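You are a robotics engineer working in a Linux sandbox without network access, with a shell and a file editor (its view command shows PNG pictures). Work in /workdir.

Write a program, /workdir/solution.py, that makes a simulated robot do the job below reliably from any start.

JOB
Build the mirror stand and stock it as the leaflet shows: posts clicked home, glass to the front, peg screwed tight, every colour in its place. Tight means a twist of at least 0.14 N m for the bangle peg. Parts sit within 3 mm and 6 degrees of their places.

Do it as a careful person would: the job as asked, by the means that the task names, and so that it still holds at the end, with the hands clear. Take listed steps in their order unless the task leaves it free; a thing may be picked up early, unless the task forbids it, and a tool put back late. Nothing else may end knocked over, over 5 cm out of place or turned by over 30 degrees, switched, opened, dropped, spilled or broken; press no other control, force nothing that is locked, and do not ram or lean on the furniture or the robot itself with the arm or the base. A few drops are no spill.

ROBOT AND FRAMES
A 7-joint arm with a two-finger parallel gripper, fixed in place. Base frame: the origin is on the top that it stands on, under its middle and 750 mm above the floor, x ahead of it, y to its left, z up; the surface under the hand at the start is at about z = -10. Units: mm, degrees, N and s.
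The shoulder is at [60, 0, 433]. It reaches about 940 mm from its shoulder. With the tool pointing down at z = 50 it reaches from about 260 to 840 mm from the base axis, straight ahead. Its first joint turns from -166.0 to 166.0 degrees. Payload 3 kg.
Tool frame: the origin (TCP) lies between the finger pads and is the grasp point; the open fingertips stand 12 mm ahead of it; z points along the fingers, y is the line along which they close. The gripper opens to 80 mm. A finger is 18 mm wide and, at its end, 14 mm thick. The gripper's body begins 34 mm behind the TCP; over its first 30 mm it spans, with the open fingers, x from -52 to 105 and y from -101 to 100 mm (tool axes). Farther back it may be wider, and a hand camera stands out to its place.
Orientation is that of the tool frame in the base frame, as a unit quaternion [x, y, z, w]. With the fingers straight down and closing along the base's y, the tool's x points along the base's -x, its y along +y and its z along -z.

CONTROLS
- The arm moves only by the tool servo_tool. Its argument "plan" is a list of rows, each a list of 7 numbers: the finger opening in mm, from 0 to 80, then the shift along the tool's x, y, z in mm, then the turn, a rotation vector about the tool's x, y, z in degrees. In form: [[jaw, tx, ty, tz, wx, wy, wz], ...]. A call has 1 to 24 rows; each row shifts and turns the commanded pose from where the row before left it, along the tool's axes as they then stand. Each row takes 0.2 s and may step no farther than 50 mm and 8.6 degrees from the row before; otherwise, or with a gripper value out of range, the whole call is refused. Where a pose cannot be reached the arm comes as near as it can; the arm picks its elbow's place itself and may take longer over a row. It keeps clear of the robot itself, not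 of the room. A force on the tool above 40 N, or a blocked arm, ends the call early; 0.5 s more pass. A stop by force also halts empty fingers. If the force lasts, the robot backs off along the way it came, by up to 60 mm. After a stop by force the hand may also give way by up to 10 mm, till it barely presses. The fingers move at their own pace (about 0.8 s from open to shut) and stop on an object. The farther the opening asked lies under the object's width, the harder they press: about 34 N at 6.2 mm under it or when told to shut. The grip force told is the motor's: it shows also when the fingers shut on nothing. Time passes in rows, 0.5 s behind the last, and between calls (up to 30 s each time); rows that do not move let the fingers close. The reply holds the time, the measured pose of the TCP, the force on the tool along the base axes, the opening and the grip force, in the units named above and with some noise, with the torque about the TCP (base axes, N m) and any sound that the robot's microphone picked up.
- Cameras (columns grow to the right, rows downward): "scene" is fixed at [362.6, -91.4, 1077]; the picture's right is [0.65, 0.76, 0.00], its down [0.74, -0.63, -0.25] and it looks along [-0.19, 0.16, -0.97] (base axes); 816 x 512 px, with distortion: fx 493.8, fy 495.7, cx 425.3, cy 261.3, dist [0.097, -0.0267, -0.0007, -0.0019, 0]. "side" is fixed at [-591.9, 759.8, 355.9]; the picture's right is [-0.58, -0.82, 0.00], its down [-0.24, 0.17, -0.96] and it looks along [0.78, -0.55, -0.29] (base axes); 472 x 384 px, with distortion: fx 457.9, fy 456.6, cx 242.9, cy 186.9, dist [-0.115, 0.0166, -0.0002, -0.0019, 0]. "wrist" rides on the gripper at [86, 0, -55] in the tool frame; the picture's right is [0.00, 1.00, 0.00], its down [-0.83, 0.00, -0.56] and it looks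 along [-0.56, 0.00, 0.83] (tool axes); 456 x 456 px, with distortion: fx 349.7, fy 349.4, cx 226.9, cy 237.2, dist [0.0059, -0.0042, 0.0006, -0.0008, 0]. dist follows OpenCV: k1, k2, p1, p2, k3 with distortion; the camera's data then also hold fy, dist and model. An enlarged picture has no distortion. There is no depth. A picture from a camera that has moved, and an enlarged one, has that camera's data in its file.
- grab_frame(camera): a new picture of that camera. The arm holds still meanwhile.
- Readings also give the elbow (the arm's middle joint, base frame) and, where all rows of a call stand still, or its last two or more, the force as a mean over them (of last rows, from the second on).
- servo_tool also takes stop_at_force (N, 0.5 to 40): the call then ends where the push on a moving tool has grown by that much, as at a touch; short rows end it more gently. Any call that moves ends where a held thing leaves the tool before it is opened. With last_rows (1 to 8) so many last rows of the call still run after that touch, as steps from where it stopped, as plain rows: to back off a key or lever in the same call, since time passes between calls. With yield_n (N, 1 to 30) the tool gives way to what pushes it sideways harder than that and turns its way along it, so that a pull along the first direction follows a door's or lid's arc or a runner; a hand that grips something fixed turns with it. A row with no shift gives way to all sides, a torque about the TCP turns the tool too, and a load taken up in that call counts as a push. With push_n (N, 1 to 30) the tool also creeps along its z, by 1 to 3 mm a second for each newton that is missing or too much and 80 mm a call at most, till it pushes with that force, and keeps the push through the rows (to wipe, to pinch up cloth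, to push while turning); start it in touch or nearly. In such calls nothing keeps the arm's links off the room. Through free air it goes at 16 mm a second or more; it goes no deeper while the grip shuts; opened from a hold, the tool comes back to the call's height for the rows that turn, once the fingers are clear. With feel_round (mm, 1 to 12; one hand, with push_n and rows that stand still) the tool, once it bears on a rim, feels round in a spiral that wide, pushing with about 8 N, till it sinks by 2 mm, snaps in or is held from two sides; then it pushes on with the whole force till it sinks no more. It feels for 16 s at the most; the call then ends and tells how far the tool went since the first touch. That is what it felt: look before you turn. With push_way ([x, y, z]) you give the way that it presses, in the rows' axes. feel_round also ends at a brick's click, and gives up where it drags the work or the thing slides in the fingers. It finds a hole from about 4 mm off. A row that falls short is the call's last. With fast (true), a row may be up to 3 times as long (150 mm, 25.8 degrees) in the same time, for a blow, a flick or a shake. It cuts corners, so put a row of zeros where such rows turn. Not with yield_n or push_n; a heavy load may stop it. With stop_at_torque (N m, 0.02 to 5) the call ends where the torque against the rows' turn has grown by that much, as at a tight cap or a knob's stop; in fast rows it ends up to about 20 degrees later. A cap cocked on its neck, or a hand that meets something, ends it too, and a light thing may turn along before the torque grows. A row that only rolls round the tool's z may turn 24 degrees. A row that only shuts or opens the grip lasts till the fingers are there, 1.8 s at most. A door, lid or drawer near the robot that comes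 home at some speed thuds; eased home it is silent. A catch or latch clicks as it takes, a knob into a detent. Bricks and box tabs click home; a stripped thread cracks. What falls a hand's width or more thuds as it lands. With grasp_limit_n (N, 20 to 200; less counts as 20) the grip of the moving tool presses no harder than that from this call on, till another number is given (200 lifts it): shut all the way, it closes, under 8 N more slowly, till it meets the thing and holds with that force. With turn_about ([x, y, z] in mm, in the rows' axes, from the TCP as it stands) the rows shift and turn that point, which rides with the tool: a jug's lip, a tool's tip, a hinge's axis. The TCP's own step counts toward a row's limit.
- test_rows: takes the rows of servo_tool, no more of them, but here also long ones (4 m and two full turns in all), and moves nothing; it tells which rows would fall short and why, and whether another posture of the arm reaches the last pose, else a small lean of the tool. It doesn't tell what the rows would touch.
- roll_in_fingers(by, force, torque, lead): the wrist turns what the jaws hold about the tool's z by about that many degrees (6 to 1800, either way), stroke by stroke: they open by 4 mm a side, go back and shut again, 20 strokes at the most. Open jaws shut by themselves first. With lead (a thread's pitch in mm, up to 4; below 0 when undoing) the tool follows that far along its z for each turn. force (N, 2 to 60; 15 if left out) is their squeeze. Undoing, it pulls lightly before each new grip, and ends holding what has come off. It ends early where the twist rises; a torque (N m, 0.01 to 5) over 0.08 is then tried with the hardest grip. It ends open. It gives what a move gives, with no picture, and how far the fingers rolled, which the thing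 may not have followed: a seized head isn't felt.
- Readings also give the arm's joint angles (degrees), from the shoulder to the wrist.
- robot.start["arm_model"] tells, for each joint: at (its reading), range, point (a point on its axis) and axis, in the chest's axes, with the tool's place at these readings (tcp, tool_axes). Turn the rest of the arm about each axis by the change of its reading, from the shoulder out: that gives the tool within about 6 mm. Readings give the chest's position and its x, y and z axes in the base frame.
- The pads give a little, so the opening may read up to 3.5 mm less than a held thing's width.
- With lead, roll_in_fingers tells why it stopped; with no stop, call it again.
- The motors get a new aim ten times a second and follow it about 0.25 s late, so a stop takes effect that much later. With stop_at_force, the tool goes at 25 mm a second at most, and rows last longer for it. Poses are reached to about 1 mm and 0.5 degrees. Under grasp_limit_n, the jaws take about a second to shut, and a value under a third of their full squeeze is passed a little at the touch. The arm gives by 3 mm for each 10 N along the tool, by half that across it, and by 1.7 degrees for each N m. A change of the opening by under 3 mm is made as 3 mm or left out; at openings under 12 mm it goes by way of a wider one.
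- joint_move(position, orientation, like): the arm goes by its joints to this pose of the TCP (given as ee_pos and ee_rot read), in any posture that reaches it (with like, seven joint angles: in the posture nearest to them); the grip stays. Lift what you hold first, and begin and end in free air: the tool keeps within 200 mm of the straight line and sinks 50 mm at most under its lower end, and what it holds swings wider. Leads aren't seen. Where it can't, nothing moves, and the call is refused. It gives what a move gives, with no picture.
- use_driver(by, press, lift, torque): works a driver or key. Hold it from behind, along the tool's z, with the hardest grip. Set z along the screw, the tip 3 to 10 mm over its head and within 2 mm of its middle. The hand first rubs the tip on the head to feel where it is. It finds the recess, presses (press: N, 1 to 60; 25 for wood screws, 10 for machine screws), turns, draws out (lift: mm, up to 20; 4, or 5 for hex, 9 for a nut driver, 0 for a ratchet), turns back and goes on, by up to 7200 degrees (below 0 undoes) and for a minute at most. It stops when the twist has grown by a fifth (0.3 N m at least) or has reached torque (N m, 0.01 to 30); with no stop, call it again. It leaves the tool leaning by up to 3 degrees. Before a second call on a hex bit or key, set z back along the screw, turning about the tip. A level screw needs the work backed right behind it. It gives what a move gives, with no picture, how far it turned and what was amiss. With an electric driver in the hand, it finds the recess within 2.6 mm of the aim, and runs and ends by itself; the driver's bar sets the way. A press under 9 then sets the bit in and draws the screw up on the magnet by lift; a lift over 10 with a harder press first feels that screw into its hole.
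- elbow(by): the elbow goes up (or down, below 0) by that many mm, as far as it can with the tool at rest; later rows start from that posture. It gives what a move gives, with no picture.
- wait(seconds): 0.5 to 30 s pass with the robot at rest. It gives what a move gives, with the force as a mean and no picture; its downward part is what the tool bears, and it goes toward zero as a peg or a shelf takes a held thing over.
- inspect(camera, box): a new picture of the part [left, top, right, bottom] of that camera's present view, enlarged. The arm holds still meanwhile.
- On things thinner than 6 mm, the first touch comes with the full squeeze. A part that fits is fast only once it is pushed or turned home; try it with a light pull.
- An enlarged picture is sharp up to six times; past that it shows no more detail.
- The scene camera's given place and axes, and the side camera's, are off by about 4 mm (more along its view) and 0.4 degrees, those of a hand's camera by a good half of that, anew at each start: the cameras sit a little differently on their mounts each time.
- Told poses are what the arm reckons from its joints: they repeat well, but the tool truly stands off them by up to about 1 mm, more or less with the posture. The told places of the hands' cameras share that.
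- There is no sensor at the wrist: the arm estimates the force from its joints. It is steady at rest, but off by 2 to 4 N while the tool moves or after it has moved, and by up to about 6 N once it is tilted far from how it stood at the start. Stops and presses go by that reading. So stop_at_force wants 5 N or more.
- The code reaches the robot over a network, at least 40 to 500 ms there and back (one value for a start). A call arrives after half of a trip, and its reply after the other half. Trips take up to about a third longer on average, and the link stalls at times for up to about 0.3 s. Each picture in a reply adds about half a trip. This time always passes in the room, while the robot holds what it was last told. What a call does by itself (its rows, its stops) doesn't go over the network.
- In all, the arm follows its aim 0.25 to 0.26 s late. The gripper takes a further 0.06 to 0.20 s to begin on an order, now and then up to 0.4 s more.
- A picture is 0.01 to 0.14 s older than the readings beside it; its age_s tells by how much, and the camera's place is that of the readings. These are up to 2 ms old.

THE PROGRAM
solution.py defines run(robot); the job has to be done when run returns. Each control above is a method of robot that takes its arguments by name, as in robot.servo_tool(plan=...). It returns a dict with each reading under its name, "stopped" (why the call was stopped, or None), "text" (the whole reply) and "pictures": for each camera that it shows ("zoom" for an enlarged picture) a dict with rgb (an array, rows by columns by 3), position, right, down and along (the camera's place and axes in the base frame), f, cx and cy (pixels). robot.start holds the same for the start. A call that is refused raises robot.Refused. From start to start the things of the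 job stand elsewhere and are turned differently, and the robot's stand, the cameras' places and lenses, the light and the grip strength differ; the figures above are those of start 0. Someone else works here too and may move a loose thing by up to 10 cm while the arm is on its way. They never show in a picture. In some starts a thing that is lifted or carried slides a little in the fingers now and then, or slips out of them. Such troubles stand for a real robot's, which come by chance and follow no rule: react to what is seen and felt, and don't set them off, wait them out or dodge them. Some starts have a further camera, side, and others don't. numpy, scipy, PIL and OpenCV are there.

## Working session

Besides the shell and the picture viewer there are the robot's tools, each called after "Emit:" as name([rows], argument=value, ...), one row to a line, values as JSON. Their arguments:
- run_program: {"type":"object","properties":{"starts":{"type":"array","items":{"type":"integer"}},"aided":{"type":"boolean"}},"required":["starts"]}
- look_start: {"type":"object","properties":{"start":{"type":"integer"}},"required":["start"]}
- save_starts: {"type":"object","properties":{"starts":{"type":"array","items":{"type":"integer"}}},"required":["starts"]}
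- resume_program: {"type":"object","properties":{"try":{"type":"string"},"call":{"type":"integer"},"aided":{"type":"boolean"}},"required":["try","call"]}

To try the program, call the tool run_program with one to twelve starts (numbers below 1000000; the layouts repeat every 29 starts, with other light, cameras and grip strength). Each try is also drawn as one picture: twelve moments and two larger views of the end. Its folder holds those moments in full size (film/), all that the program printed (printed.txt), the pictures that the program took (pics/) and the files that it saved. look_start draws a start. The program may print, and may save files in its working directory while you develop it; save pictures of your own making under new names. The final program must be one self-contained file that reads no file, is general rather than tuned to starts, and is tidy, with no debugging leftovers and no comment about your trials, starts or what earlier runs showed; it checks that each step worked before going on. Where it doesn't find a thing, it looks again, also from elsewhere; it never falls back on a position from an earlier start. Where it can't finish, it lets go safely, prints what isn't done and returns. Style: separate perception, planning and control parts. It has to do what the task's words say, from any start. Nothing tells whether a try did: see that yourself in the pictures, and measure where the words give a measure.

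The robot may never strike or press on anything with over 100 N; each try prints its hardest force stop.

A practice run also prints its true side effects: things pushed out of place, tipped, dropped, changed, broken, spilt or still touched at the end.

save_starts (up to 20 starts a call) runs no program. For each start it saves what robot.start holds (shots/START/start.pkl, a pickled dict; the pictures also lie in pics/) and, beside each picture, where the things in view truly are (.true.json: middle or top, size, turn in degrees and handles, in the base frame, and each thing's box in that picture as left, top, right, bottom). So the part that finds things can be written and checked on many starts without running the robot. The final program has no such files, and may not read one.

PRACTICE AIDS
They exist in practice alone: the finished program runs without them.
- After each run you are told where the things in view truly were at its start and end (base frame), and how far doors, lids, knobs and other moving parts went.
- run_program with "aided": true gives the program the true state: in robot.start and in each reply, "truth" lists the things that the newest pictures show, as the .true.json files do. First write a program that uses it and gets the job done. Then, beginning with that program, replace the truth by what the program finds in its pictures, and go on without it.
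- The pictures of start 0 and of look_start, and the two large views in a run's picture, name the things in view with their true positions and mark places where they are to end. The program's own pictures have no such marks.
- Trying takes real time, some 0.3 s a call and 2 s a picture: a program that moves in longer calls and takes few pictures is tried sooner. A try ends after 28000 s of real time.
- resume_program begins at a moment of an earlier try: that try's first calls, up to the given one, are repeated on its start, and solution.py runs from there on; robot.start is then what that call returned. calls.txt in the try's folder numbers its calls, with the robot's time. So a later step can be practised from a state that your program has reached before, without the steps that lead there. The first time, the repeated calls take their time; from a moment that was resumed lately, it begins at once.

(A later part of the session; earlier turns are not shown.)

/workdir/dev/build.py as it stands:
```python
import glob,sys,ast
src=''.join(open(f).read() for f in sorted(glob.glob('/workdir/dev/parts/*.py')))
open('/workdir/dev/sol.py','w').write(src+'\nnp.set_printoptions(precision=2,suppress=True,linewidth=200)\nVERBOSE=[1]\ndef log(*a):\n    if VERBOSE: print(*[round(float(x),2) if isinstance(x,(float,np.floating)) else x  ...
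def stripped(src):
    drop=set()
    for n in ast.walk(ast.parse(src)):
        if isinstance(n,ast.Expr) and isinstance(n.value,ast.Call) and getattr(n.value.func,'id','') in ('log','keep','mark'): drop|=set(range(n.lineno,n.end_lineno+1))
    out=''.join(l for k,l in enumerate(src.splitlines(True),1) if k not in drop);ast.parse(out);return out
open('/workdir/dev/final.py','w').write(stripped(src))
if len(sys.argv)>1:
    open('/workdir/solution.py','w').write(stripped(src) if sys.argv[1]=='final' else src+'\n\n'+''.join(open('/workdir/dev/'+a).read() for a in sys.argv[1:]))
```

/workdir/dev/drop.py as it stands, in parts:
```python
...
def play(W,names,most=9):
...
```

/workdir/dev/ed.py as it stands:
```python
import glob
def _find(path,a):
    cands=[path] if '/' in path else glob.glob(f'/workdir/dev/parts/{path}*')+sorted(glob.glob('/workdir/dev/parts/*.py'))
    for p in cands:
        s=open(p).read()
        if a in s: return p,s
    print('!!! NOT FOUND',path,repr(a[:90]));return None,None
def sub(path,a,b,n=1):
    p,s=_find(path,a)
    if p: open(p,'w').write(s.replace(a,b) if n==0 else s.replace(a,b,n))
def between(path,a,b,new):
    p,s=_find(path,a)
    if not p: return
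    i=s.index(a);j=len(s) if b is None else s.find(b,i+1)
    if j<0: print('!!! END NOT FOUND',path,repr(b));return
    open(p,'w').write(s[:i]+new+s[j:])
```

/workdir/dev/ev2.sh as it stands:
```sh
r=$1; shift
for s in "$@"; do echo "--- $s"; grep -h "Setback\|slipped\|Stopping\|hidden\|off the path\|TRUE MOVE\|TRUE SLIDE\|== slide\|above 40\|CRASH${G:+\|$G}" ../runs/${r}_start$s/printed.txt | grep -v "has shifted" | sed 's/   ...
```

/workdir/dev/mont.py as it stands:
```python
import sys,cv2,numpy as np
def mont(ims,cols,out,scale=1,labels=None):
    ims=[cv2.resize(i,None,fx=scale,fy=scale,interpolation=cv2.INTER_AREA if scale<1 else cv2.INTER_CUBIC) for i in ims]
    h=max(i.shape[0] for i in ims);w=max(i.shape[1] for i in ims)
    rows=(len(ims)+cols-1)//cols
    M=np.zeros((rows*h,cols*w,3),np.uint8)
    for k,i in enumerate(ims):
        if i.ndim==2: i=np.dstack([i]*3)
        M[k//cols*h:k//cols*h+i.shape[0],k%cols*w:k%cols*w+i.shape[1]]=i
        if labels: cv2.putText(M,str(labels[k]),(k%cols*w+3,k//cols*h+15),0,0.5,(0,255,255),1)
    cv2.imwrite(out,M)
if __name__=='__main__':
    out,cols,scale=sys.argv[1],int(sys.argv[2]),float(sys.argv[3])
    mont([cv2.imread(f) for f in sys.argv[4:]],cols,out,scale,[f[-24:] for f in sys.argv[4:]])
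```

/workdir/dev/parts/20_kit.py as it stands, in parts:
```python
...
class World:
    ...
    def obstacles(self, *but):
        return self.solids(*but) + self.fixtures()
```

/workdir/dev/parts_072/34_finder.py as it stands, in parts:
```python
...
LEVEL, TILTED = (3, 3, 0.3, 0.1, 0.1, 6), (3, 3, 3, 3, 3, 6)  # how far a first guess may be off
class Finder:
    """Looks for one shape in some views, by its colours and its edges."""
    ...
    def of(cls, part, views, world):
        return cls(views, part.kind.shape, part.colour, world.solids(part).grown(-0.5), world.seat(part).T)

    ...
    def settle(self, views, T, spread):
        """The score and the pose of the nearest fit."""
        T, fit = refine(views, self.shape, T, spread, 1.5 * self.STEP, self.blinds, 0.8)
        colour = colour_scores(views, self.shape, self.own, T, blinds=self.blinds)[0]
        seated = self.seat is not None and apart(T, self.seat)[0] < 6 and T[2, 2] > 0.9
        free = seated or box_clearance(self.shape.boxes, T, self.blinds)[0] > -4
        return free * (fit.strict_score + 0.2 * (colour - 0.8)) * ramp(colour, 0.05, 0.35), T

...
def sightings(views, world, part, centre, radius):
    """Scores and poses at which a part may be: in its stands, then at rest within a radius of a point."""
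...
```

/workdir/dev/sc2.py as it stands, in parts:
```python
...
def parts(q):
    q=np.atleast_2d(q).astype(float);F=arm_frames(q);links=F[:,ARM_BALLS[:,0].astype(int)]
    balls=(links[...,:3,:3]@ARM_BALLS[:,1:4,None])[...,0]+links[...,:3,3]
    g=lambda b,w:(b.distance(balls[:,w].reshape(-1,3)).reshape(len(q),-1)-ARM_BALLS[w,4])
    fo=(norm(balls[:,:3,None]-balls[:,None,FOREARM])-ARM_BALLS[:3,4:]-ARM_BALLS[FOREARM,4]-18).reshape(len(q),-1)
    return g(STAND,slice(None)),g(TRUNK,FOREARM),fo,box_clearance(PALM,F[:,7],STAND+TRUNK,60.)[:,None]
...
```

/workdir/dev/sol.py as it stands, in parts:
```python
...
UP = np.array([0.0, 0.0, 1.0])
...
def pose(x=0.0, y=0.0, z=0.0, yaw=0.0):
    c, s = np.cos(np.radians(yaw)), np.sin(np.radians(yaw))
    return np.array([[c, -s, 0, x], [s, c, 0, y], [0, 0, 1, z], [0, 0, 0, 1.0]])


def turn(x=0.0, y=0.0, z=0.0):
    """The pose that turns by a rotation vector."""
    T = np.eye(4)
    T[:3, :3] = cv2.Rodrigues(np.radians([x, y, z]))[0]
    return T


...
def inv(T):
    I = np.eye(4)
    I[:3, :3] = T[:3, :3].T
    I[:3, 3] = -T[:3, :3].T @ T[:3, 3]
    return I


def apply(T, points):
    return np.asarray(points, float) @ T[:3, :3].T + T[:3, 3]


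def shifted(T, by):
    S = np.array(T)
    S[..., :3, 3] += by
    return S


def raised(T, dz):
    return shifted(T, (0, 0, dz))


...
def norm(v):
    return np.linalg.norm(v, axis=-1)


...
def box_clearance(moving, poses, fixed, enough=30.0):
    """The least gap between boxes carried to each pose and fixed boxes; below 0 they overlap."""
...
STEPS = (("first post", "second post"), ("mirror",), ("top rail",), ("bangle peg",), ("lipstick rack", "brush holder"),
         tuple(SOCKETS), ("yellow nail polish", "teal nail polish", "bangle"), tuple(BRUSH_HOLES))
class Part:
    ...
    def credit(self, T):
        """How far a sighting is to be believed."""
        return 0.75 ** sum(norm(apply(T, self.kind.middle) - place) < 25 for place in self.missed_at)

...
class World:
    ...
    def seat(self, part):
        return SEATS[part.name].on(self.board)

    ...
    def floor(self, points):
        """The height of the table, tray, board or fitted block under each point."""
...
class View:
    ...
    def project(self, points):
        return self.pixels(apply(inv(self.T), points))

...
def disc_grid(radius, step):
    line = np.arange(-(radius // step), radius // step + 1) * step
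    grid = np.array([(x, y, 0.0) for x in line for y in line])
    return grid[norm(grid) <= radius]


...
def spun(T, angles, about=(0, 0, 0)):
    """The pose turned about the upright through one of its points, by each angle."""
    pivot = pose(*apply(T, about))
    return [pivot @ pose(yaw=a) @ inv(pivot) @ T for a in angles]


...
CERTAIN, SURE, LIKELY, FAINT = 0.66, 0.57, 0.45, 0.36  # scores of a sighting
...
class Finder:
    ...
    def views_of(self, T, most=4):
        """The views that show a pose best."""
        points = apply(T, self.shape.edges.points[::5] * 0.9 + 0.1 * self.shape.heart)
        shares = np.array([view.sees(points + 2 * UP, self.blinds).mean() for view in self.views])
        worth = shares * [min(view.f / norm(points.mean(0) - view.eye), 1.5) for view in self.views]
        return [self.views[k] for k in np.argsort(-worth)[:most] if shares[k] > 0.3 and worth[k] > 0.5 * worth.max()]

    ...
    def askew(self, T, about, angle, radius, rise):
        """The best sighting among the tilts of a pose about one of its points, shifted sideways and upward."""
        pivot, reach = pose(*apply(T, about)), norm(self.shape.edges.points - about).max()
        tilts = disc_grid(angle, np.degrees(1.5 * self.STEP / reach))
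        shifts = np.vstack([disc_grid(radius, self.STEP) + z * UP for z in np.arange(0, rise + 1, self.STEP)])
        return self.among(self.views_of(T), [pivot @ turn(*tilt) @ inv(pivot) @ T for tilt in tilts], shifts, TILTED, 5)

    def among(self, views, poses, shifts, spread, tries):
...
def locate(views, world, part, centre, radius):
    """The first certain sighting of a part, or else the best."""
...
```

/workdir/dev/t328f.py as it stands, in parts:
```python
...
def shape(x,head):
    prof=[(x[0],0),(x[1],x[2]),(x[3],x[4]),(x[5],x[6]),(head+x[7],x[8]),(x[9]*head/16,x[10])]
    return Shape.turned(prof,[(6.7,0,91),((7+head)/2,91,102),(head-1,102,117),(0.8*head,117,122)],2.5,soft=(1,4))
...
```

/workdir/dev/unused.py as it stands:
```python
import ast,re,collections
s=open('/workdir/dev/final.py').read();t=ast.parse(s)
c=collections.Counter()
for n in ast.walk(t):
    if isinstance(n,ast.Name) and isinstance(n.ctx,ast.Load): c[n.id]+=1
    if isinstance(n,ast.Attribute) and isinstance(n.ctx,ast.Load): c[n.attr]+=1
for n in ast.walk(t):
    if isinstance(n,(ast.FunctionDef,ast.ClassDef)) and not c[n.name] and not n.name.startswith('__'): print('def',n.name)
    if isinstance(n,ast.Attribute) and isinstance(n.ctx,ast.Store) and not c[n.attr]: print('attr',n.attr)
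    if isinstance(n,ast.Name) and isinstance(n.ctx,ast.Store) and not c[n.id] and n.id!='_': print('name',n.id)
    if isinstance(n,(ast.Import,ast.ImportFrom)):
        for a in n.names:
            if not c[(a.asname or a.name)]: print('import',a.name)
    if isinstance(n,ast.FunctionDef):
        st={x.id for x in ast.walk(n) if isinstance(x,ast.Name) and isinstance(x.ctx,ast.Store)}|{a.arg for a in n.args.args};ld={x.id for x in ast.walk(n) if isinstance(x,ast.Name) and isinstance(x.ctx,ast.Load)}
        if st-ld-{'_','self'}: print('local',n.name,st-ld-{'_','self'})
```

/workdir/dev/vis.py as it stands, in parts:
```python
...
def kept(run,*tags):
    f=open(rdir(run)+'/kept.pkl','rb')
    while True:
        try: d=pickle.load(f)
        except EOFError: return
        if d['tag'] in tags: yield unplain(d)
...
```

```bash
cd /workdir/dev && f=../runs/074_start250/printed.txt; n=$(grep -n "== red" $f | head -1 | cut -d: -f1); sed -n "$n,\$p" $f | sed 's/  */ /g' | cut -c1-110 | grep -v "relocate\|by joints\|^ *$" | head -60; sed -n 1,190p parts/62_eyes.py
```

```text
[330] == red lipstick 0.47 0.06 lean 0.0 [ 0. 0. 53.] h 0.0 [-80.76 33.01 3.06 163.33 5.96 -16.37 87.94] [-23.
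[335] check red lipstick 0.75 0.42 [ 0.27 0.57 -0.03] [0.02 0.11 1.44]
[341] at grasp False [ 0.28 -0.4 0.16] [-0.05 -0.17 0.01]
[342] grip 19.0 19 34.0 [0.03 0.29 2.12]
[344] held 0.42 [-1.55 -0.01 1.03] [-0.24 -0.47 -0.01]
[344] carry True 0
[346] < servo_tool {} stopped in row 8: the held thing left the tool; the commanded pose is now the measured o
[346] offset [ 0.29 -0. -0.21] [ 0.18 -0.33 0.32]
Setback: the arm was stopped on its way
The red lipstick has slipped out of the hand.
[367] tray shift False 0.0
[367] tray shift 0 0.66
[367] spot red lipstick 0.37 [ 129.6 -354.81 37.51 -0. 0. 1. ]
[373] spot red lipstick 0.37 [ 107.77 -369.11 34.37 0.31 -0.05 0.95]
[382] tray shift False 0.0
[382] tray shift 0 0.71
[382] spot red lipstick 0.29 [ 104.62 -370.19 43.22 -0.01 0.08 1. ]
[391] tray shift False 0.0
[391] tray shift False 0.56
[391] spot red lipstick 0.0 None
[400] tray shift False 0.4
[400] tray shift False 0.0
[400] spot red lipstick 0.0 None
[409] tray shift False 0.0
[409] tray shift False 0.0
[409] spot red lipstick 0.0 None
[421] tray shift 0 0.73
[421] tray shift False 0.0
[421] spot red lipstick 0.0 None
[432] tray shift False 0.0
[432] tray shift False 0.0
[432] spot red lipstick 0.0 None
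[442] tray shift False 0.0
[442] tray shift 0 0.64
[442] spot red lipstick 0.43 [ 133.66 -354.72 27.36 -0.64 -0.35 0.68]
[448] spot red lipstick 0.38 [ 132.88 -351.94 35.72 -0.63 -0.28 0.72]
[458] tray shift False 0.0
[458] tray shift 0 0.69
[458] spot red lipstick 0.5 [ 124.15 -358.75 37.7 0. -0. 1. ]
[464] spot red lipstick 0.39 [ 129.09 -356.36 37.56 -0. -0. 1. ]
[474] tray shift False 0.0
[474] tray shift False 0.57
[474] spot red lipstick 0.0 None
[483] tray shift False 0.36
[483] tray shift False 0.0
[483] spot red lipstick 0.0 None
[492] tray shift False 0.0
[492] tray shift False 0.0
[492] spot red lipstick 0.0 None
[504] tray shift 0 0.73
[504] tray shift False 0.0
[504] spot red lipstick 0.0 None
[514] tray shift False 0.0
[514] tray shift False 0.0
[514] spot red lipstick 0.0 None
[514] MARK 1116 s
[514] == red lipstick 0.08 0.06 lean 0.0 [ 0. 0. 53.] h 0.0 [-79.82 33.04 -0.03 153.96 0. -6.97 -19.07] [-23.6
[519] check red lipstick 0.29 0.24 [ 1.74 -2.22 0.07] [0.03 0.03 0.15]
Setback: the red lipstick is not where it was
[531] tray shift False 0.0


SEARCH_STOPS = [(0, 0, 0), (330, 60, 0), (500, -150, 0), (0, -220, 0), (-500, -150, 0), (-330, 60, 0)]  # from the board


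class Scout:
    """Moves the arm about in free air and keeps the world up to date with what the cameras show."""

    def __init__(self, arm, world):
        self.arm, self.world = arm, world
        self.load = Boxes()  # what the hand holds, in the tool's frame
        self.target = None  # where the tool was last sent

    def travel(self, q, onward=()):
        """Brings the tool to where a posture has it, with the arm so that it can go on to the further poses."""
        arm, world = self.arm, self.world
        hand = PALM + finger_boxes(max(arm.jaw, arm.width))
        ends = [arm_frames(q)[0, 7], *onward]
        self.target, planned = ends[-1], solve_joints(ends[-1][None], q)[0]
        for attempt in range(6):
            path = plan_path(world, arm.joints, q, hand, self.load)
            if path is None:
                keep('nopath', world=world, a=arm.joints, b=q, hand=hand, load=self.load)
                raise Setback("there is no free way for the arm")
            tools = [*arm_frames(path[::2])[:, 7], *ends]
            if attempt:
                if all((arm.swing if roomy else arm.follow)(leg) for leg, roomy in legs(world, path, hand + self.load)):
                    break
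                log('off the path', arm.joints)
            elif comes_through(world, arm.joints, tools, planned) and arm.reaches(tools):
                if arm.follow(path) and comes_through(world, arm.joints, ends, planned):
                    return
        log('by joints', q, arm.joints)
        if apart(arm.told, ends[0])[0] > 8 or (onward and not arm.reaches(onward)):
            raise Setback("the arm does not reach there")

    def look_round(self, points, distance, count, margin, slant=25.0, ignore=()):
        """Pictures of some points from several sides."""
        views = []
        for _ in range(count):
            q = plan_view(self.world, self.arm.joints, points, distance, [v.T for v in views], slant, self.load, ignore)
            if q is not None:
                self.travel(q)
                if self.arm.jaw < 80 and not len(self.load.T):
                    self.arm.set_jaw(80)
                views.append(self.arm.look(points, margin))
                views[-1].blinds += self.load.at(views[-1].tool)
        if not views:
            raise Setback("there is no place to look from")
        return views

    def withdraw(self):
        """Takes the hand up and clear of everything."""
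        return self.world.board is None or bool(self.look_over(self.world.board[:3, 3], 1))

    def find_layout(self):
        """Finds the board and the trays roughly, with the arm held high at one heading after another."""
        arm, world = self.arm, self.world
        arm.move(raised(arm.tool, max(0.0, 400 - arm.tool[2, 3])))
        table = TableMap()
        side = np.sign(arm.tool[1, 3]) or 1
        for heading in (85, 30, -30, -85, 0):
            arm.take_posture(np.array([side * heading, -20, 0, 120, 0, 102, 0.0]))
            for camera in ("scene", "wrist"):
                table.add(arm.overview(camera))
            poses, shown = table.layout()
            log('layout', shown)
            if shown > 0.7:
                break
        if shown < 0.4:
            raise Setback("the board and the trays are not to be seen")
        world.board, world.parts_tray, world.stock_tray = poses
        world.room = world.board.copy()

    def measure_board(self):
        """Finds the board exactly, and calibrates the arm and its camera on it."""
        arm, world = self.arm, self.world
        points = apply(world.board, [(x, y, 0) for x in (-170, 0, 170) for y in (-75, 0, 75)])
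        for distance in (300, 360):
            views = self.look_round(points, distance, 6, 25)
            fingers = [arm.look(apply(arm.tool, [(0, side * 45, 2)]), 24) for side in (-1, 1)]
            for view in fingers:
                view.blinds = Boxes()
            keep('calibration', views=views, fingers=fingers, board=world.board)
            calibration, world.board = calibrate(views, fingers, world.board)
            if calibration is not None:
                break
        else:
            raise Setback("the board does not show clearly")
        arm.calibration, arm.cast = calibration, np.median([view.white[1:] for view in views], 0)
        for view in views:
            calibration.place(view)
        log('board', world.board[:3, 3], yaw_of(world.board))
        world.room = world.board.copy()
        for tray in (world.parts_tray, world.stock_tray):
            tray[2, 3] = world.table + TRAY_FLOOR
        return views

    def look_over(self, centre, count=3):
        """Wide pictures of the table round a point."""
        points = disc_grid(160, 110) + (*centre[:2], self.world.table + 36)
        return self.look_round(points, 400, count, 150, 20)

    def measure_tray(self, rough, shape):
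        views = []
        for least in (LIKELY, FAINT):
            views += self.look_over(rough[:3, 3])
            score, tray = locate_tray(views, shape, rough)
            log('tray', score)
            if score > least:
                return tray, views
        raise Setback("a tray does not show clearly")

    def measure_leaflet(self, views):
        """Finds the leaflet; as long as it is not found, all the room where it may stand is avoided."""
        world = self.world
        points = apply(world.board @ LEAFLET_PLACE, [(x, -40, z) for x in (0, 125, 250) for z in (40, 120)])
        for _ in range(2):
            views += self.look_round(points, 400, 1, 200, 45)
            score, leaflet = locate_leaflet(views, world)
            log('leaflet', score)
            if score > SURE:
                world.leaflet = leaflet
                return

    def survey(self):
        """Finds the board, the leaflet, the trays and the parts that show plainly."""
        world = self.world
        self.find_layout()
        views = self.measure_board()
        self.measure_leaflet(views)
        world.stock_tray, stock_views = self.measure_tray(world.stock_tray, STOCK_TRAY)
        world.parts_tray, parts_views = self.measure_tray(world.parts_tray, PARTS_TRAY)
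        views += stock_views + parts_views
        keep('survey', views=views, world=world)
        for part in world.parts.values():
            part.last_place = (world.parts_tray if part.kind in (POST, MIRROR, RAIL, PEG) else world.stock_tray)[:3, 3]
            self.spot(part, views, part.last_place)
        return True

    def spot(self, part, views, centre, radius=330):
        """Takes a part's pose from the views if it shows well enough; gives the best sighting anyway."""
        score, T = locate(views, self.world, part, centre, radius)
        log('spot', part.name, score, None if T is None else np.array([apply(T, part.kind.middle), T[:3, 2]]).ravel())
        if score > SURE:
            part.T = T
        return score, T

    def review(self, views, fresh=()):
        """Brings the trays and the loose parts that some views show up to date, but for the freshly found."""
        world = self.world
        for tray, shape in ((world.parts_tray, PARTS_TRAY), (world.stock_tray, STOCK_TRAY)):
            tray[:] = relocate_tray(views, shape, tray)
        for part in world.parts.values():
            if part.T is not None and not part.placed and part not in fresh:
                part.last_place, part.T = part.middle, relocate(views, world, part)

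    def search(self, part, fresh):
        """Looks for a part round where it was last, then all over the table; gives the best sighting."""
        world, best = self.world, (0.0, None)
        stops = sorted(apply(world.board, SEARCH_STOPS), key=lambda stop: norm(stop - part.last_place))
        for centre in [part.last_place] + stops:
            views = self.look_over(centre)
            keep('search', views=views, world=world, name=part.name)
            self.review(views, fresh)
            score, T = self.spot(part, views, centre)
            best = max(best, (score, T), key=first)
            if part.T is None and score > 0.3:
                views += self.look_round(part.kind.shape.boxes.at(T).corners(), 260, 2, 45)
                best = max(best, self.spot(part, views, apply(T, part.kind.middle), 100), key=first)
            for other in world.parts.values():
                if other.T is None and other is not part:
                    self.spot(other, views, centre)
            if part.T is not None:
                break
        return best

    def find_lost(self):
        """Searches for every part whose place is not known; a faint sighting counts if there is no other."""
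        fresh = []
        while part := next((part for part in self.world.parts.values() if part.T is None), None):
            for least in (LIKELY, FAINT):
                score, T = self.search(part, fresh)
                if score > least:
                    break
            else:
                raise DeadEnd(f"the {part.name} is not to be found")
            part.T = T
            fresh.append(part)
```

```bash
cd /workdir/dev && cat parts/34_finder.py | sed -n 1,135p; sed -n 40,60p vis.py; cat > t250.py <<'EOF'
from vis import *
S=list(kept('74.250','search'));ims=[]
t=[t for s in S for t in s['truth'] if t['name']=='red lipstick'][-1];print(t)
for s in S:
    for v in s['views']:
        c=v.project(np.array([t['centre']],float))[0]
        if 30<c.min() and c.max()<426 and len(ims)<12:
            im=np.pad(v.rgb[...,::-1].astype(np.uint8),((60,60),(60,60),(0,0)));u,w=(c+60).astype(int);ims.append(im[w-55:w+55,u-55:u+55])
mont(ims,4,'v/m.png',2.6)
EOF
python3 t250.py
```

```text
CERTAIN, SURE, LIKELY, FAINT = 0.66, 0.57, 0.45, 0.36  # scores of a sighting
LEVEL, TILTED = (3, 3, 0.3, 0.1, 0.1, 6), (3, 3, 3, 3, 3, 6)  # how far a first guess may be off


class Finder:
    """Looks for one shape in some views, by its colours and its edges."""

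    STEP = 4.0

    def __init__(self, views, shape, own=None, blinds=Boxes(), seat=None):
        self.views, self.shape, self.own, self.blinds, self.seat = views, shape, own, blinds, seat

    @classmethod
    def of(cls, part, views, world):
        return cls(views, part.kind.shape, part.colour, world.solids(part).grown(-0.5), world.seat(part).T)

    def views_of(self, T, most=4):
        """The views that show a pose best."""
        points = apply(T, self.shape.edges.points[::5] * 0.9 + 0.1 * self.shape.heart)
        shares = np.array([view.sees(points + 2 * UP, self.blinds).mean() for view in self.views])
        worth = shares * [min(view.f / norm(points.mean(0) - view.eye), 1.5) for view in self.views]
        return [self.views[k] for k in np.argsort(-worth)[:most] if shares[k] > 0.3 and worth[k] > 0.5 * worth.max()]

    def settle(self, views, T, spread):
        """The score and the pose of the nearest fit."""
        T, fit = refine(views, self.shape, T, spread, 1.5 * self.STEP, self.blinds, 0.8)
        colour = colour_scores(views, self.shape, self.own, T, blinds=self.blinds)[0]
        seated = self.seat is not None and apart(T, self.seat)[0] < 6 and T[2, 2] > 0.9
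        free = seated or box_clearance(self.shape.boxes, T, self.blinds)[0] > -4
        return free * (fit.strict_score + 0.2 * (colour - 0.8)) * ramp(colour, 0.05, 0.35), T

    def near(self, T, shifts, yaws, spread, tries=2):
        """The best sighting among the shifts and turns of a pose."""
        return self.among(self.views_of(T), spun(T, yaws, self.shape.heart), shifts, spread, tries)

    def askew(self, T, about, angle, radius, rise):
        """The best sighting among the tilts of a pose about one of its points, shifted sideways and upward."""
        pivot, reach = pose(*apply(T, about)), norm(self.shape.edges.points - about).max()
        tilts = disc_grid(angle, np.degrees(1.5 * self.STEP / reach))
        shifts = np.vstack([disc_grid(radius, self.STEP) + z * UP for z in np.arange(0, rise + 1, self.STEP)])
        return self.among(self.views_of(T), [pivot @ turn(*tilt) @ inv(pivot) @ T for tilt in tilts], shifts, TILTED, 5)

    def among(self, views, poses, shifts, spread, tries):
        guesses = []
        for S in poses if views else ():
            scores = (edge_scores(views, self.shape, S, shifts, self.STEP, most=60)
                      * colour_scores(views, self.shape, self.own, S, shifts, spots=self.shape.spots[:30]) ** 0.5)
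            guesses.append((scores.max(), shifted(S, shifts[scores.argmax()])))
        guesses = sorted(guesses, key=lambda guess: -guess[0])[:tries]
        sightings = [self.settle(self.views_of(S) or views, S, spread) for score, S in guesses if score > 0.15]
        return max(sightings, key=first, default=(0.0, None))

    def patches(self, T, radius, floor, possible):
        """Patches round a pose where the colour of the shape's heart shows, plainest first: a pose and shifts each."""
        shape, n = self.shape, int(radius / self.STEP)
        cells = np.stack([*np.mgrid[-n:n + 1, -n:n + 1], np.zeros((2 * n + 1,) * 2)], 2)
        shifts = self.STEP * cells.reshape(-1, 3)
        shifts[:, 2] = floor(apply(T, shape.heart) + shifts)
        if len(shape.spots):
            colour = shape.colours_at(shape.heart[None], self.own)[0]
            spots = shape.spots[np.argsort(abs(norm(shape.spots - shape.heart) - 11))[:8]]
            points = apply(T, spots) + shifts[:, None]
            pixels = ((view, view.project(points)) for view in self.views)
            shown = np.sort([(sample(view.likeness(colour), uv) * view.inside(uv)).mean(1) for view, uv in pixels], 0)
        else:
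            shown = np.sort([edge_scores([view], shape, T, shifts, self.STEP, most=30) for view in self.views], 0)
        shown = shown[-3:].mean(0)
        hopeful = np.flatnonzero(shown > 0.1)
        shown[hopeful] *= possible(apply(T, shape.heart) + shifts[hopeful])
        for _ in range(5):
            peak = shown.argmax()
            if shown[peak] < 0.15:
                return
            away = norm((shifts - shifts[peak])[:, :2])
            reach = np.clip(norm(shape.edges.points - shape.heart).max(), 30, 110)
            labels = ndimage.label(((shown > 0.45 * shown[peak]) & (away < reach)).reshape(cells.shape[:2]))[0]
            patch = ndimage.binary_dilation(labels == labels.flat[peak], iterations=2).ravel()
            yield shifted(T, shifts[peak]), shifts[patch] - shifts[peak]
            shown[patch] = 0


def yaw_steps(shape, T, span):
    """Turns about the upright that are fine enough to search for a shape."""
    count = np.radians(span) * max(level_reach(shape, T), 35) / (1.5 * Finder.STEP)
    return np.linspace(0, span, 1 + int(count), endpoint=False)


def come_to_rest(finder, world, attitude, score, T):
    """A sighting checked against what bears the part: it rests level, unless a rim is under it."""
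    shape, fixtures = finder.shape, world.fixtures()
    middle = shape.edges.points.mean(0)
    level = pose(yaw=yaw_of(T @ inv(attitude))) @ attitude
    level = shifted(level, (apply(T, middle) - apply(level, middle)) * (1, 1, 0))
    level = raised(level, world.floor(apply(T, [middle]))[0])
    options = [(score - 0.12, T), finder.settle(finder.views_of(T) or finder.views, level, LEVEL)]
    if box_clearance(shape.boxes, level, fixtures)[0] < -2.5:
        again = finder.near(raised(level, 5), disc_grid(level_reach(shape, T) / 2, 3), np.arange(-4, 5, 2), TILTED, 3)
        options += [(score - 0.03, T) for score, T in ((score, T), again) if score]
    options = [(score * ramp(box_clearance(shape.boxes, T, fixtures)[0], -16, -4), T) for score, T in options]
    return max(options, key=first)


def sightings(views, world, part, centre, radius):
    """Scores and poses at which a part may be: in its stands, then at rest within a radius of a point."""
    kind = part.kind
    finder = Finder.of(part, views, world)
    homes = [finder.seat] * part.taken + world.stands(part)
    at_home = [finder.near(home, disc_grid(4, 2), (0,), (1.5, 1.5, 0.3, 0.8, 0.8, 1.5)) for home in homes]
    for score, T in sorted(at_home, key=first, reverse=True):
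        yield 1.15 * score, T
    for attitude in kind.attitudes:
        start = shifted(attitude, (centre - apply(attitude, kind.shape.heart)) * (1, 1, 0))
        span = (0 if kind.round else kind.turns.step) if attitude[2, 2] > 0.9 else 360
        for T, shifts in finder.patches(start, radius, world.floor, lambda points: finder.blinds.distance(points) > 0):
            score, T = finder.near(T, shifts, yaw_steps(kind.shape, T, span), TILTED)
            if score > 0.25:
                score, T = come_to_rest(finder, world, attitude, score, T)
                yield score * part.credit(T) - 0.03 * (attitude is not kind.attitudes[0]), T


def askew_sightings(views, world, part, rough):
    """Scores and poses at which a fallen part may lean in its seat or lie propped on something, near a rough pose."""
    finder, shape, seat = Finder.of(part, views, world), part.kind.shape, world.seat(part)
    if norm(apply(rough, shape.heart) - apply(seat.T, shape.heart)) < part.kind.height:
        yield finder.askew(seat.T, (0, 0, 0), 25, 4, min(seat.entry, 24))
    for start in spun(rough, (0, 180), part.kind.middle):
        score, T = finder.askew(start, part.kind.middle, 45, 16, 20)
        if score and -6 < box_clearance(shape.boxes, T, world.obstacles(part))[0] < 3:
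            yield (score - 0.12) * part.credit(T), T


def locate(views, world, part, centre, radius):
    """The first certain sighting of a part, or else the best."""
        W=World();W.__dict__.update(o['f'])
        for k,v in o['p'].items(): W.parts[k].__dict__.update(v)
        return W
    return {k:unplain(v) for k,v in o.items()}
def rdir(run):
    r,_,s=str(run).partition('.')
    return glob.glob(f'/workdir/runs/{int(r):03d}_start{s or "*"}')[0]
def kept(run,*tags):
    f=open(rdir(run)+'/kept.pkl','rb')
    while True:
        try: d=pickle.load(f)
        except EOFError: return
        if d['tag'] in tags: yield unplain(d)
def calls(run):
    f=open(rdir(run)+'/calls.pkl','rb')
    while True:
        try: yield pickle.load(f)
        except EOFError: return
{'name': 'red lipstick', 'centre': [128.0, -356.0, 22.0], 'size': [19.0, 19.0, 72.0], 'yaw': 28.0, 'tilt': 70, 'foot_top_z': [0.0, 43.0]}
```

View /workdir/dev/v/m.png

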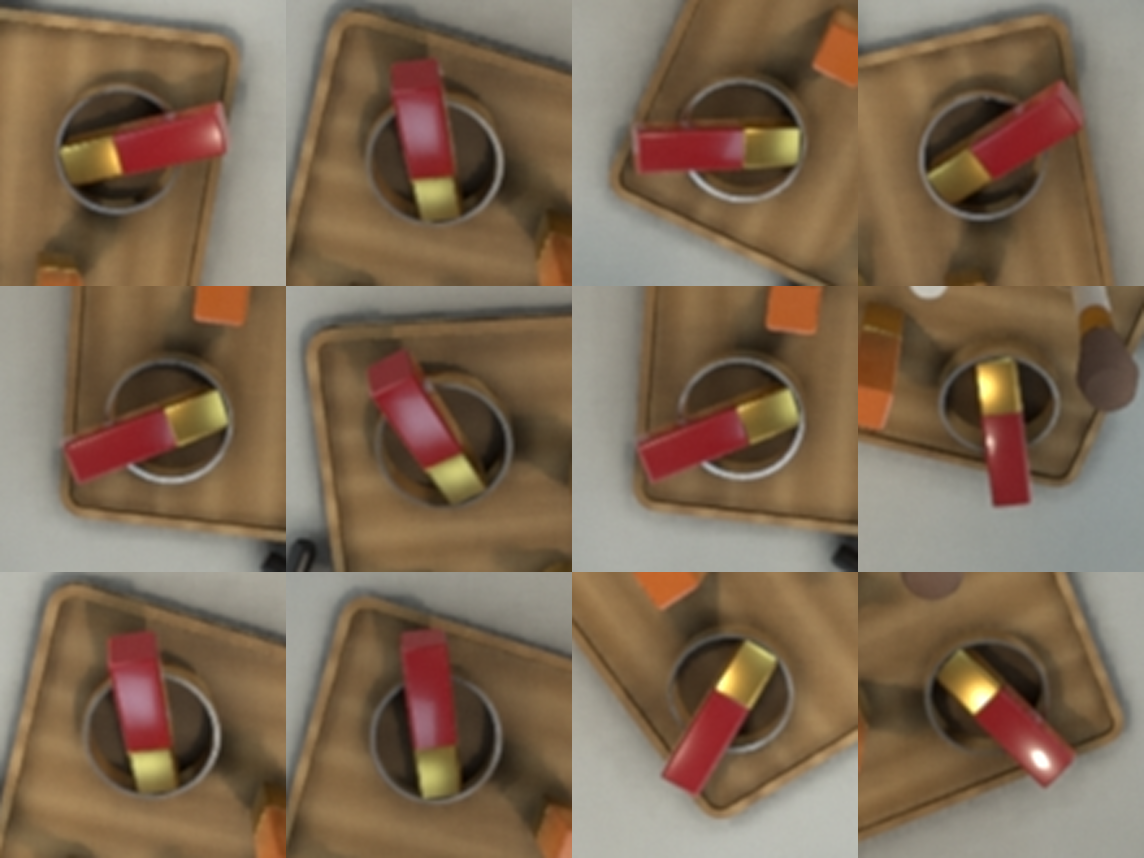

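```bash
cd /workdir/dev && sed -n 134,178p parts/34_finder.py; grep -n "def bangle_shape" -A8 parts/20_kit.py; grep -n "def solids" -A22 parts/20_kit.py; grep -n "def credit" -A6 parts/20_kit.py; cat > t250b.py <<'EOF'
from vis import *
import time
np.set_printoptions(precision=2,suppress=True,linewidth=200)
S=list(kept('74.250','search'))
for s in (S[0],S[1],S[7]):
    W=s['world'];p=W.parts[s['name']];t0=time.time()
    for sc,T in sightings(s['views'],W,p,p.last_place,330):
        if T is not None: print(round(sc,2),apply(T,p.kind.middle),T[:3,2])
    print(time.time()-t0)
    T=pose(128,-356,22,28+180)@turn(y=70)@pose(z=-36);f=Finder.of(p,s['views'],W)
    sc,T=f.settle(s['views'],T,TILTED);print('true',sc,apply(T,p.kind.middle),T[:3,2],box_clearance(p.kind.shape.boxes,T,f.blinds),box_clearance(p.kind.shape.boxes,T,W.obstacles(p)))
EOF
python3 t250b.py
```

```text
def locate(views, world, part, centre, radius):
    """The first certain sighting of a part, or else the best."""
    best = (0.0, None)
    for sighting in sightings(views, world, part, centre, radius):
        best = max(best, sighting, key=first)
        if best[0] > CERTAIN:
            return best
    if part.taken and best[0] > 0.3:
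        return max([best, *askew_sightings(views, world, part, best[1])], key=first)
    return best


def relocate(views, world, part, least=0.38):
    """A part's pose near where it was: None if it is gone, the old one if the views do not show the place."""
    finder = Finder.of(part, views, world)
    views = finder.views_of(part.T)
    if len(views) < 2:
        return part.T
    score, T = finder.settle(views, part.T, LEVEL)
    log('relocate', part.name, score, *apart(T, part.T))
    return T if score > least else None


def locate_leaflet(views, world):
    def behind_board(points):
        return apply(inv(world.board), points)[:, 1] > BOARD_HALF[1]

    finder = Finder(views, LEAFLET)
    found = [finder.near(T, shifts, np.arange(-15, 16, 3.0), (4, 4, 0, 0, 0, 3))
             for T, shifts in finder.patches(world.board @ LEAFLET_PLACE, 220, lambda points: 0.0, behind_board)]
    return max(found, key=first, default=(0.0, None))


def locate_tray(views, shape, rough, radius=66):
    finder = Finder([view.without_shading() for view in views], shape)
    return finder.near(rough, disc_grid(radius, Finder.STEP), np.arange(-12, 12.1, 1.2), (4, 4, 0, 0, 0, 2), 3)


def relocate_tray(views, shape, T):
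    """A tray's pose as the views show it; it has moved far only if it shows clearly better there."""
    views = [view for view in views if view.sees(apply(raised(T, 2), shape.edges.points), Boxes()).mean() > 0.6]
    near, far = (locate_tray(views, shape, T, radius) for radius in (4, 110))
    score, found = far if far[0] > near[0] + 0.1 else near
    log('tray shift', found is not None and len(views) > 1 and score > 0.42 and int(apart(found, T)[0] / 3) * 3, score)
    return found if len(views) > 1 and score > FAINT and apart(found, T)[0] > 2 else T
156:def bangle_shape():
157-    edges = Edges.circle(27, 16, step=2.5) + Edges.circle(30, 16, n2=(1, 0), step=2.5).rounded(1.4)
158-    boxes = Boxes([pose(yaw=a) @ pose(28, 0, 8) for a in range(0, 360, 30)], [(2, 8, 8)] * 12)
159-    return Shape(edges, boxes)
160-
161-
162-def brush_shape(head):
163-    profile = [(4.4, 0), (6.48, 4), (6.42, 71.5), (7.1, 89.6), (head - 0.2, 111.3), (0.8 * head, 120.3)]
164-    drums = [(6.7, 0, 91), ((7 + head) / 2, 91, 102), (head - 1, 102, 117), (0.8 * head, 117, 122)]
540:    def solids(self, *but):
541-        """The boxes of the parts whose places are known."""
542-        known = [p for p in self.parts.values() if p.T is not None and p not in but]
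543-        return sum((p.kind.shape.boxes.at(p.T) for p in known), Boxes())
544-
545-    def haunts(self):
546-        """The room that the parts outside the stands may take up once someone has moved them."""
547-        loose = [p for p in self.parts.values()
548-                 if p.T is not None and not p.placed and not (p.kind.stand and p.T[2, 2] > 0.9)]
549-        corners = [p.kind.shape.boxes.at(p.T).corners() for p in loose]
550-        return Boxes.spans(*(np.column_stack([c.min(0), c.max(0)]) for c in corners)).grown((100, 100, 0))
551-
552-    def obstacles(self, *but):
553-        return self.solids(*but) + self.fixtures()
416:    def credit(self, T):
417-        """How far a sighting is to be believed."""
418-        return 0.75 ** sum(norm(apply(T, self.kind.middle) - place) < 25 for place in self.missed_at)
419-
420-    def lose(self):
421-        self.last_place, self.T, self.placed = self.middle, None, False
422-
0.39 [ 129.54 -354.79   37.5 ] [-0.  0.  1.]
0.37 [ 104.27 -369.75   37.53] [0. 0. 1.]
2.778698682785034
true 0.6619416509141877 [ 128.26 -356.58   19.14] [-0.84 -0.42  0.33] [-2.53] [-3.49]
0.32 [ 128.49 -362.89   37.49] [ 0. -0.  1.]
0.32 [ 104.64 -370.21   43.55] [-0.    0.07  1.  ]
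2.905574083328247
true 0.6837831865909295 [ 127.79 -356.61   19.96] [-0.84 -0.43  0.32] [-1.5] [-2.31]
0.33 [ 128.89 -356.29   33.19] [0.05 0.07 1.  ]
0.21 [ 148.22 -346.8    37.61] [-0.  0.  1.]
0.28 [ 104.07 -368.62   37.6 ] [ 0. -0.  1.]
2.3189923763275146
true 0.6461620102321022 [ 128.56 -356.57   20.24] [-0.85 -0.42  0.31] [-1.41] [-2.04]
```

```bash
cd /workdir/dev && python3 - <<'EOF'
from ed import *
sub('34','''        shifts = np.vstack([disc_grid(radius, self.STEP) + z * UP for z in np.arange(0, rise + 1, self.STEP)])
        return self.among(self.views_of(T), [pivot @ turn(*tilt) @ inv(pivot) @ T for tilt in tilts], shifts, TILTED, 5)
''','''        return self.aloft(T, [pivot @ turn(*tilt) @ inv(pivot) @ T for tilt in tilts], radius, rise)

    def propped(self, T, about):
        """The best sighting among the turns of a lying pose, with either of its ends raised."""
        pivot, reach = pose(*apply(T, about)), norm(self.shape.edges.points - about).max()
        step = np.degrees(1.5 * self.STEP / reach)
        tilted = [pivot @ turn(*k * step * np.cross(UP, T[:3, 2])) @ inv(pivot) @ T for k in range(-3, 4)]
        return self.aloft(T, [S for P in tilted for S in spun(P, np.arange(0, 360, step), about)], 24, 16)

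    def aloft(self, T, poses, radius, rise):
        shifts = np.vstack([disc_grid(radius, self.STEP) + z * UP for z in np.arange(0, rise + 1, self.STEP)])
        return self.among(self.views_of(T), poses, shifts, TILTED, 5)
''')
between('34','''    finder, shape, seat = Finder.of(part, views, world), part.kind.shape, world.seat(part)''','def locate(views','''    finder, kind, seat = Finder.of(part, views, world), part.kind, world.seat(part)
    if norm(apply(rough, kind.shape.heart) - apply(seat.T, kind.shape.heart)) < kind.height:
        yield finder.askew(seat.T, (0, 0, 0), 25, 4, min(seat.entry, 24))
    found = [finder.askew(start, kind.middle, 45, 16, 20) for start in spun(rough, (0, 180), kind.middle)]
    middle = apply(rough, kind.middle)
    for lying in [A for A in kind.attitudes if A[2, 2] < 0.5][:1] if max(found, key=first)[0] < SURE else ():
        start = shifted(lying, (middle - apply(lying, kind.middle)) * (1, 1, 0))
        found.append(finder.propped(raised(start, world.floor(middle[None])[0]), kind.middle))
    for score, T in found:
        if score and -6 < box_clearance(kind.shape.boxes, T, world.obstacles(part))[0] < 3:
            yield (score - 0.12) * part.credit(T), T


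''')
EOF
python3 build.py; cat > t250b.py <<'EOF'
from drop import *
np.set_printoptions(precision=2,suppress=True,linewidth=200)
S=list(kept('74.250','search'))
for s in (S[0],S[1],S[7],S[8]):
    W=s['world'];p=W.parts[s['name']];t0=time.time()
    sc,T=locate(s['views'],W,p,p.last_place,330)
    print(round(sc,2),apply(T,p.kind.middle),T[:3,2],time.time()-t0)
p.T=T;print(play(W,STEPS[5]))
EOF
python3 t250b.py; f=../runs/074_start254/printed.txt; n=$(grep -n "== black" $f | head -1 | cut -d: -f1); sed -n "$n,$((n+22))p" $f | sed 's/  */ /g' | cut -c1-130; N=60 W=100 G="== bangle peg" bash ev2.sh 074 273 | grep -v "TRUE SLIDE\|off the path"
```

```text
0.54 [ 128.19 -356.59   18.63] [-0.84 -0.42  0.35] 9.052953481674194
0.57 [ 127.87 -356.53   19.52] [-0.85 -0.43  0.32] 8.752934217453003
0.52 [ 128.56 -356.59   20.13] [-0.85 -0.43  0.3 ] 7.991189956665039
0.5 [ 127.5  -357.16   19.55] [-0.82 -0.43  0.38] 7.727299690246582
(True, [])
[787] == black powder brush 4.1 4.52 lean 90.0 [-7. 0. 74.] h 12.0 [ -50.08 44.26 5.07 132.65 -31.96 4.83 -153.52] [ 48.42 56.68 -
[792] check black powder brush 0.69 0.85 [-2.32 -0.2 0.23] [-0.06 -0.07 2.88]
[798] at grasp False [-0.57 0.33 0.7 ] [ 0.04 -0.25 -0.1 ]
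[799] grip 12.4 13 31.2 [-1.06 0.74 0.08]
[801] held 0.81 [ 3.51 -0.22 -0.83] [ 0.04 -0.36 0.1 ]
[801] carry True 0
[801] carry True 0
[816] TRUE SLIDE black powder brush [ 3.06 -1.01 -0.2 ]
[820] by joints [ 49. 49.18 -8.41 117.41 -26.61 99.47 -11.8 ] [ 48. 49. -7.4 117.6 -27.4 99.6 -11. ]
[823] held 0.73 [ 7.1 -0.12 -1.99] [ 0.01 -0.99 -0.07]
[823] carry True 0
[826] held 0.86 [ 0.09 0.02 -0.04] [-0. 0.12 -0.03]
[829] above [ 0.04 -0.17 43.93] [-0.28 0.02 0.35] [-1.6 -4. 4.5]
[830] sink False [ 0.05 -0.15 34.43] [-1.2 -3.2 4.7]
[831] sink False [-0.04 -0.36 20.23] [ 0.1 -2.5 3.9]
[833] TRUE MOVE white blusher brush [316.0, 99.0, 69.0] [317.0, 111.0, 71.0] 12 tcp [360.1, 159.0, 93.0]
[834] board 0.63 [-0.08 -0.28 0. ] -0.46
[835] check black powder brush 0.38 0.62 [-0.2 0.09 0.99] [-0.01 0.41 -0.08]
Setback: the black powder brush is not in its place
[847] relocate mirror 0.73 0.37 0.04
[847] relocate top rail 0.83 0.89 0.04
[847] relocate red lipstick 0.66 0.86 1.99
[847] relocate pink lipstick 0.7 0.39 1.0
--- 273
[230] == bangle peg 0.93 1.17 lean 40.0 [-1.93 0. 32.3 ] h 1.0 [-24.74 46.5 16.45 132.08 35.82 44.14
[235] == bangle peg 0.92 1.17 lean 40.0 [-1.93 0. 32.3 ] h 1.0 [-25.07 46.7 16.92 131.77 35.87 43.92
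Setback: the arm was stopped on its way
The bangle peg has slipped out of the hand.
[272] == bangle peg 0.57 0.56 lean 90.0 [-3. 0. 24.] h 0.0 [ 11.51 39.75 -0.01 149.14 0. -8.89 -129.
[296] == bangle peg 4.16 0.65 lean 35.0 [-1.72 0. 32.46] h 0.0 [-77.07 75.47 38.66 146.95 156.27 47.
Setback: the arm does not reach there
[344] == bangle peg 8.16 0.65 lean 35.0 [-1.72 0. 32.46] h 0.0 [-77.07 75.47 38.66 146.95 156.27 47.
Setback: the arm does not reach there
[389] == bangle peg 0.57 0.56 lean 90.0 [-3. 0. 24.] h 0.0 [ 10.12 39.78 0. 148.59 0. -8.36 -6.14] [
[413] == bangle peg 2.26 1.17 lean 40.0 [-1.93 0. 32.3 ] h 1.0 [ 95.82 75.85 -37.74 148.06 23.65 -8.
[447] == bangle peg 0.07 2.07 lean 0.0 [ 0. 0. 33.] h 0.0 [ 4.95 38.47 -0.02 144.3 0. -2.76 -27.64] 
Setback: the arm was stopped on its way
The brush holder has slipped out of the hand.
[715] TRUE MOVE bangle [89, -472, 9] [82, -442, 9] 0 tcp [113.2, -543.7, 64.2]
Setback: the bangle is not where it was
```

```bash
cd /workdir/dev && python3 build.py final && cp ../solution.py final_075.py && cd .. && wc -l solution.py && awk 'length>120' solution.py | wc -l && python3 dev/unused.py 2>&1 | tail -5; grep -n "log(\|keep(\|mark(\|open(\|truth\|pickle\|imwrite" solution.py | head; python3 -c "import solution; print('imports')"; diff dev/final_072.py solution.py | grep -c '^[<>]'
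```

```text
3091 solution.py
0
def run
280:# Each colour is a stretch in the plane of log(red / green) and log(green / blue), as against
835:    log = np.log(rgb + 4.0)
851:        self.log = np.log(self.blurred(0.9) + 12)
imports
63
```

Emit:
run_program(starts=[336,337,338,339,340,341,342,343,344,345,346,347])

```text
start 336: the simulator could not run this start; take another

start 337: the simulator could not run this start; take another

start 338: the simulator could not run this start; take another

start 339: the simulator could not run this start; take another

start 340: the simulator could not run this start; take another

start 341: the simulator could not run this start; take another

start 342: the simulator could not run this start; take another

start 343: the simulator could not run this start; take another

start 344: the simulator could not run this start; take another

start 345: the simulator could not run this start; take another

start 346: the simulator could not run this start; take another

start 347: the simulator could not run this start; take another
```

```bash
df -h /workdir /tmp; df -i /workdir | tail -1; free -m; du -sh /workdir/runs /workdir/dev /workdir/shots; ls /workdir/runs | tail -4; ps aux --sort=-%mem | head -5 | cut -c1-160
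```

```text
Filesystem      Size  Used Avail Use% Mounted on
/dev/vda        252G   20G   62G  25% /
/dev/vda        252G   20G   62G  25% /
/dev/vda       16777216 111306 16665910    1% /
               total        used        free      shared  buff/cache   available
Mem:            3984         407        3275          13         583        3577
Swap:              0           0           0
18G	/workdir/runs
112M	/workdir/dev
204M	/workdir/shots
075_start344
075_start345
075_start346
075_start347
USER       PID %CPU %MEM    VSZ   RSS TTY      STAT START   TIME COMMAND
root         1  0.5  0.3  69404 16100 ?        S<Ll Jan03   8:13 /process_api --firecracker-init --addr 0.0.0.0:2024 --max-ws-buffer-size 32768 --block-local-co
agent    28927  0.0  0.1   7112  4208 ?        R    23:04   0:00 ps aux --sort=-%mem
agent      450  0.0  0.0   6180  3836 ?        Ss   Jan03   0:01 bash /dev/fd/3
```

```bash
cd /workdir/runs; for s in 336 337 347; do echo "-- $s"; ls -la --time-style=full-iso 075_start$s | tail -n +2 | cut -c24-; done; cat 075_start336/printed.txt 2>/dev/null | head -5
```

```text
-- 336
ent   4096 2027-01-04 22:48:08.464779588 +0000 .
ent  12288 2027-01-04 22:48:19.132632601 +0000 ..
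ent  36864 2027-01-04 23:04:29.426792740 +0000 .link
ent   4096 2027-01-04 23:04:25.936486369 +0000 pics
ent      0 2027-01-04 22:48:08.444320834 +0000 printed.txt
ent 154022 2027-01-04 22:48:08.116688456 +0000 solution.py
-- 337
ent   4096 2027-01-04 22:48:00.168779192 +0000 .
ent  12288 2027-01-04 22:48:19.132632601 +0000 ..
ent  36864 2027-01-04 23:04:29.933307455 +0000 .link
ent  12288 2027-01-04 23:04:28.749294450 +0000 pics
ent      0 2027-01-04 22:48:00.140779190 +0000 printed.txt
ent 154022 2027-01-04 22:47:59.824779175 +0000 solution.py
-- 347
ent   4096 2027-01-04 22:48:19.344780108 +0000 .
ent  12288 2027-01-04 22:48:19.132632601 +0000 ..
ent  32768 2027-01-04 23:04:29.474900402 +0000 .link
ent   4096 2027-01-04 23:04:23.156580086 +0000 pics
ent      0 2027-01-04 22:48:19.304780106 +0000 printed.txt
ent 154022 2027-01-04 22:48:18.992050622 +0000 solution.py
```

Emit:
run_program(starts=[348])

```text
start 348: the program ran to its end; ended at 1153 s after 694 calls; force stops 0; side effects: none; picture: runs/076_start348/film.png
truly, at the start (base frame, mm): mirror middle [65.0, 486.0, 64.0], turned -62.0 degrees; top rail middle [-98.0, 400.0, 16.0], turned -62.0 degrees; bangle middle [523.0, -54.0, 10.0], turned -51.0 degrees; lipstick rack middle [325.0, -93.0, 16.0], turned -51.0 degrees; brush holder middle [227.0, -199.0, 18.0], turned 37.0 degrees; red lipstick middle [441.0, -16.0, 38.0], turned -85.0 degrees; pink lipstick middle [436.0, 123.0, 32.0], turned 117.0 degrees; orange lipstick middle [354.0, 3.0, 38.0], turned 160.0 degrees; purple lipstick middle [384.0, -64.0, 38.0], turned -104.0 degrees; teal nail polish middle [392.0, 19.0, 35.0], turned -51.0 degrees; yellow nail polish middle [431.0, -129.0, 35.0], turned 7.0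 degrees; black powder brush middle [442.0, 60.0, 63.0], turned -51.0 degrees; white blusher brush middle [477.0, 18.0, 63.0], turned -51.0 degrees; grooved post middle [-52.0, 492.0, 76.0], turned -62.0 degrees; grooved post middle [-23.0, 440.0, 76.0], turned -62.0 degrees; bangle peg middle [9.0, 378.0, 28.0], turned 118.0 degrees
truly, at the end (base frame, mm): mirror middle [295.0, 253.0, 80.0], turned -51.0 degrees; top rail middle [295.0, 252.0, 149.0], turned 129.0 degrees; bangle middle [311.0, 106.0, 26.0], turned -86.0 degrees; lipstick rack middle [205.0, 222.0, 20.0], turned -51.0 degrees; brush holder middle [151.0, 311.0, 28.0], turned 129.0 degrees; red lipstick middle [174.0, 260.0, 46.0], turned 38.0 degrees; pink lipstick middle [194.0, 234.0, 46.0], turned -51.0 degrees; orange lipstick middle [215.0, 209.0, 46.0], turned -51.0 degrees; purple lipstick middle [236.0, 183.0, 46.0], turned -141.0 degrees; teal nail polish middle [254.0, 140.0, 39.0], turned -14.0 degrees; yellow nail polish middle [291.0, 170.0, 39.0], turned -61.0 degrees; black powder brush middle [167.0, 324.0, 71.0], turned 129.0 degrees; white blusher brush middle [135.0, 299.0, 71.0], turned 68.0 degrees; grooved post middle [240.0, 322.0, 80.0], turned -52.0 degrees; grooved post middle [350.0, 185.0, 80.0], turned -52.0 degrees; bangle peg middle [311.0, 106.0, 44.0], turned 40.0 degrees
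The second post has slipped out of the hand.
Setback: the hand is empty
The mirror stand is built and stocked.
```

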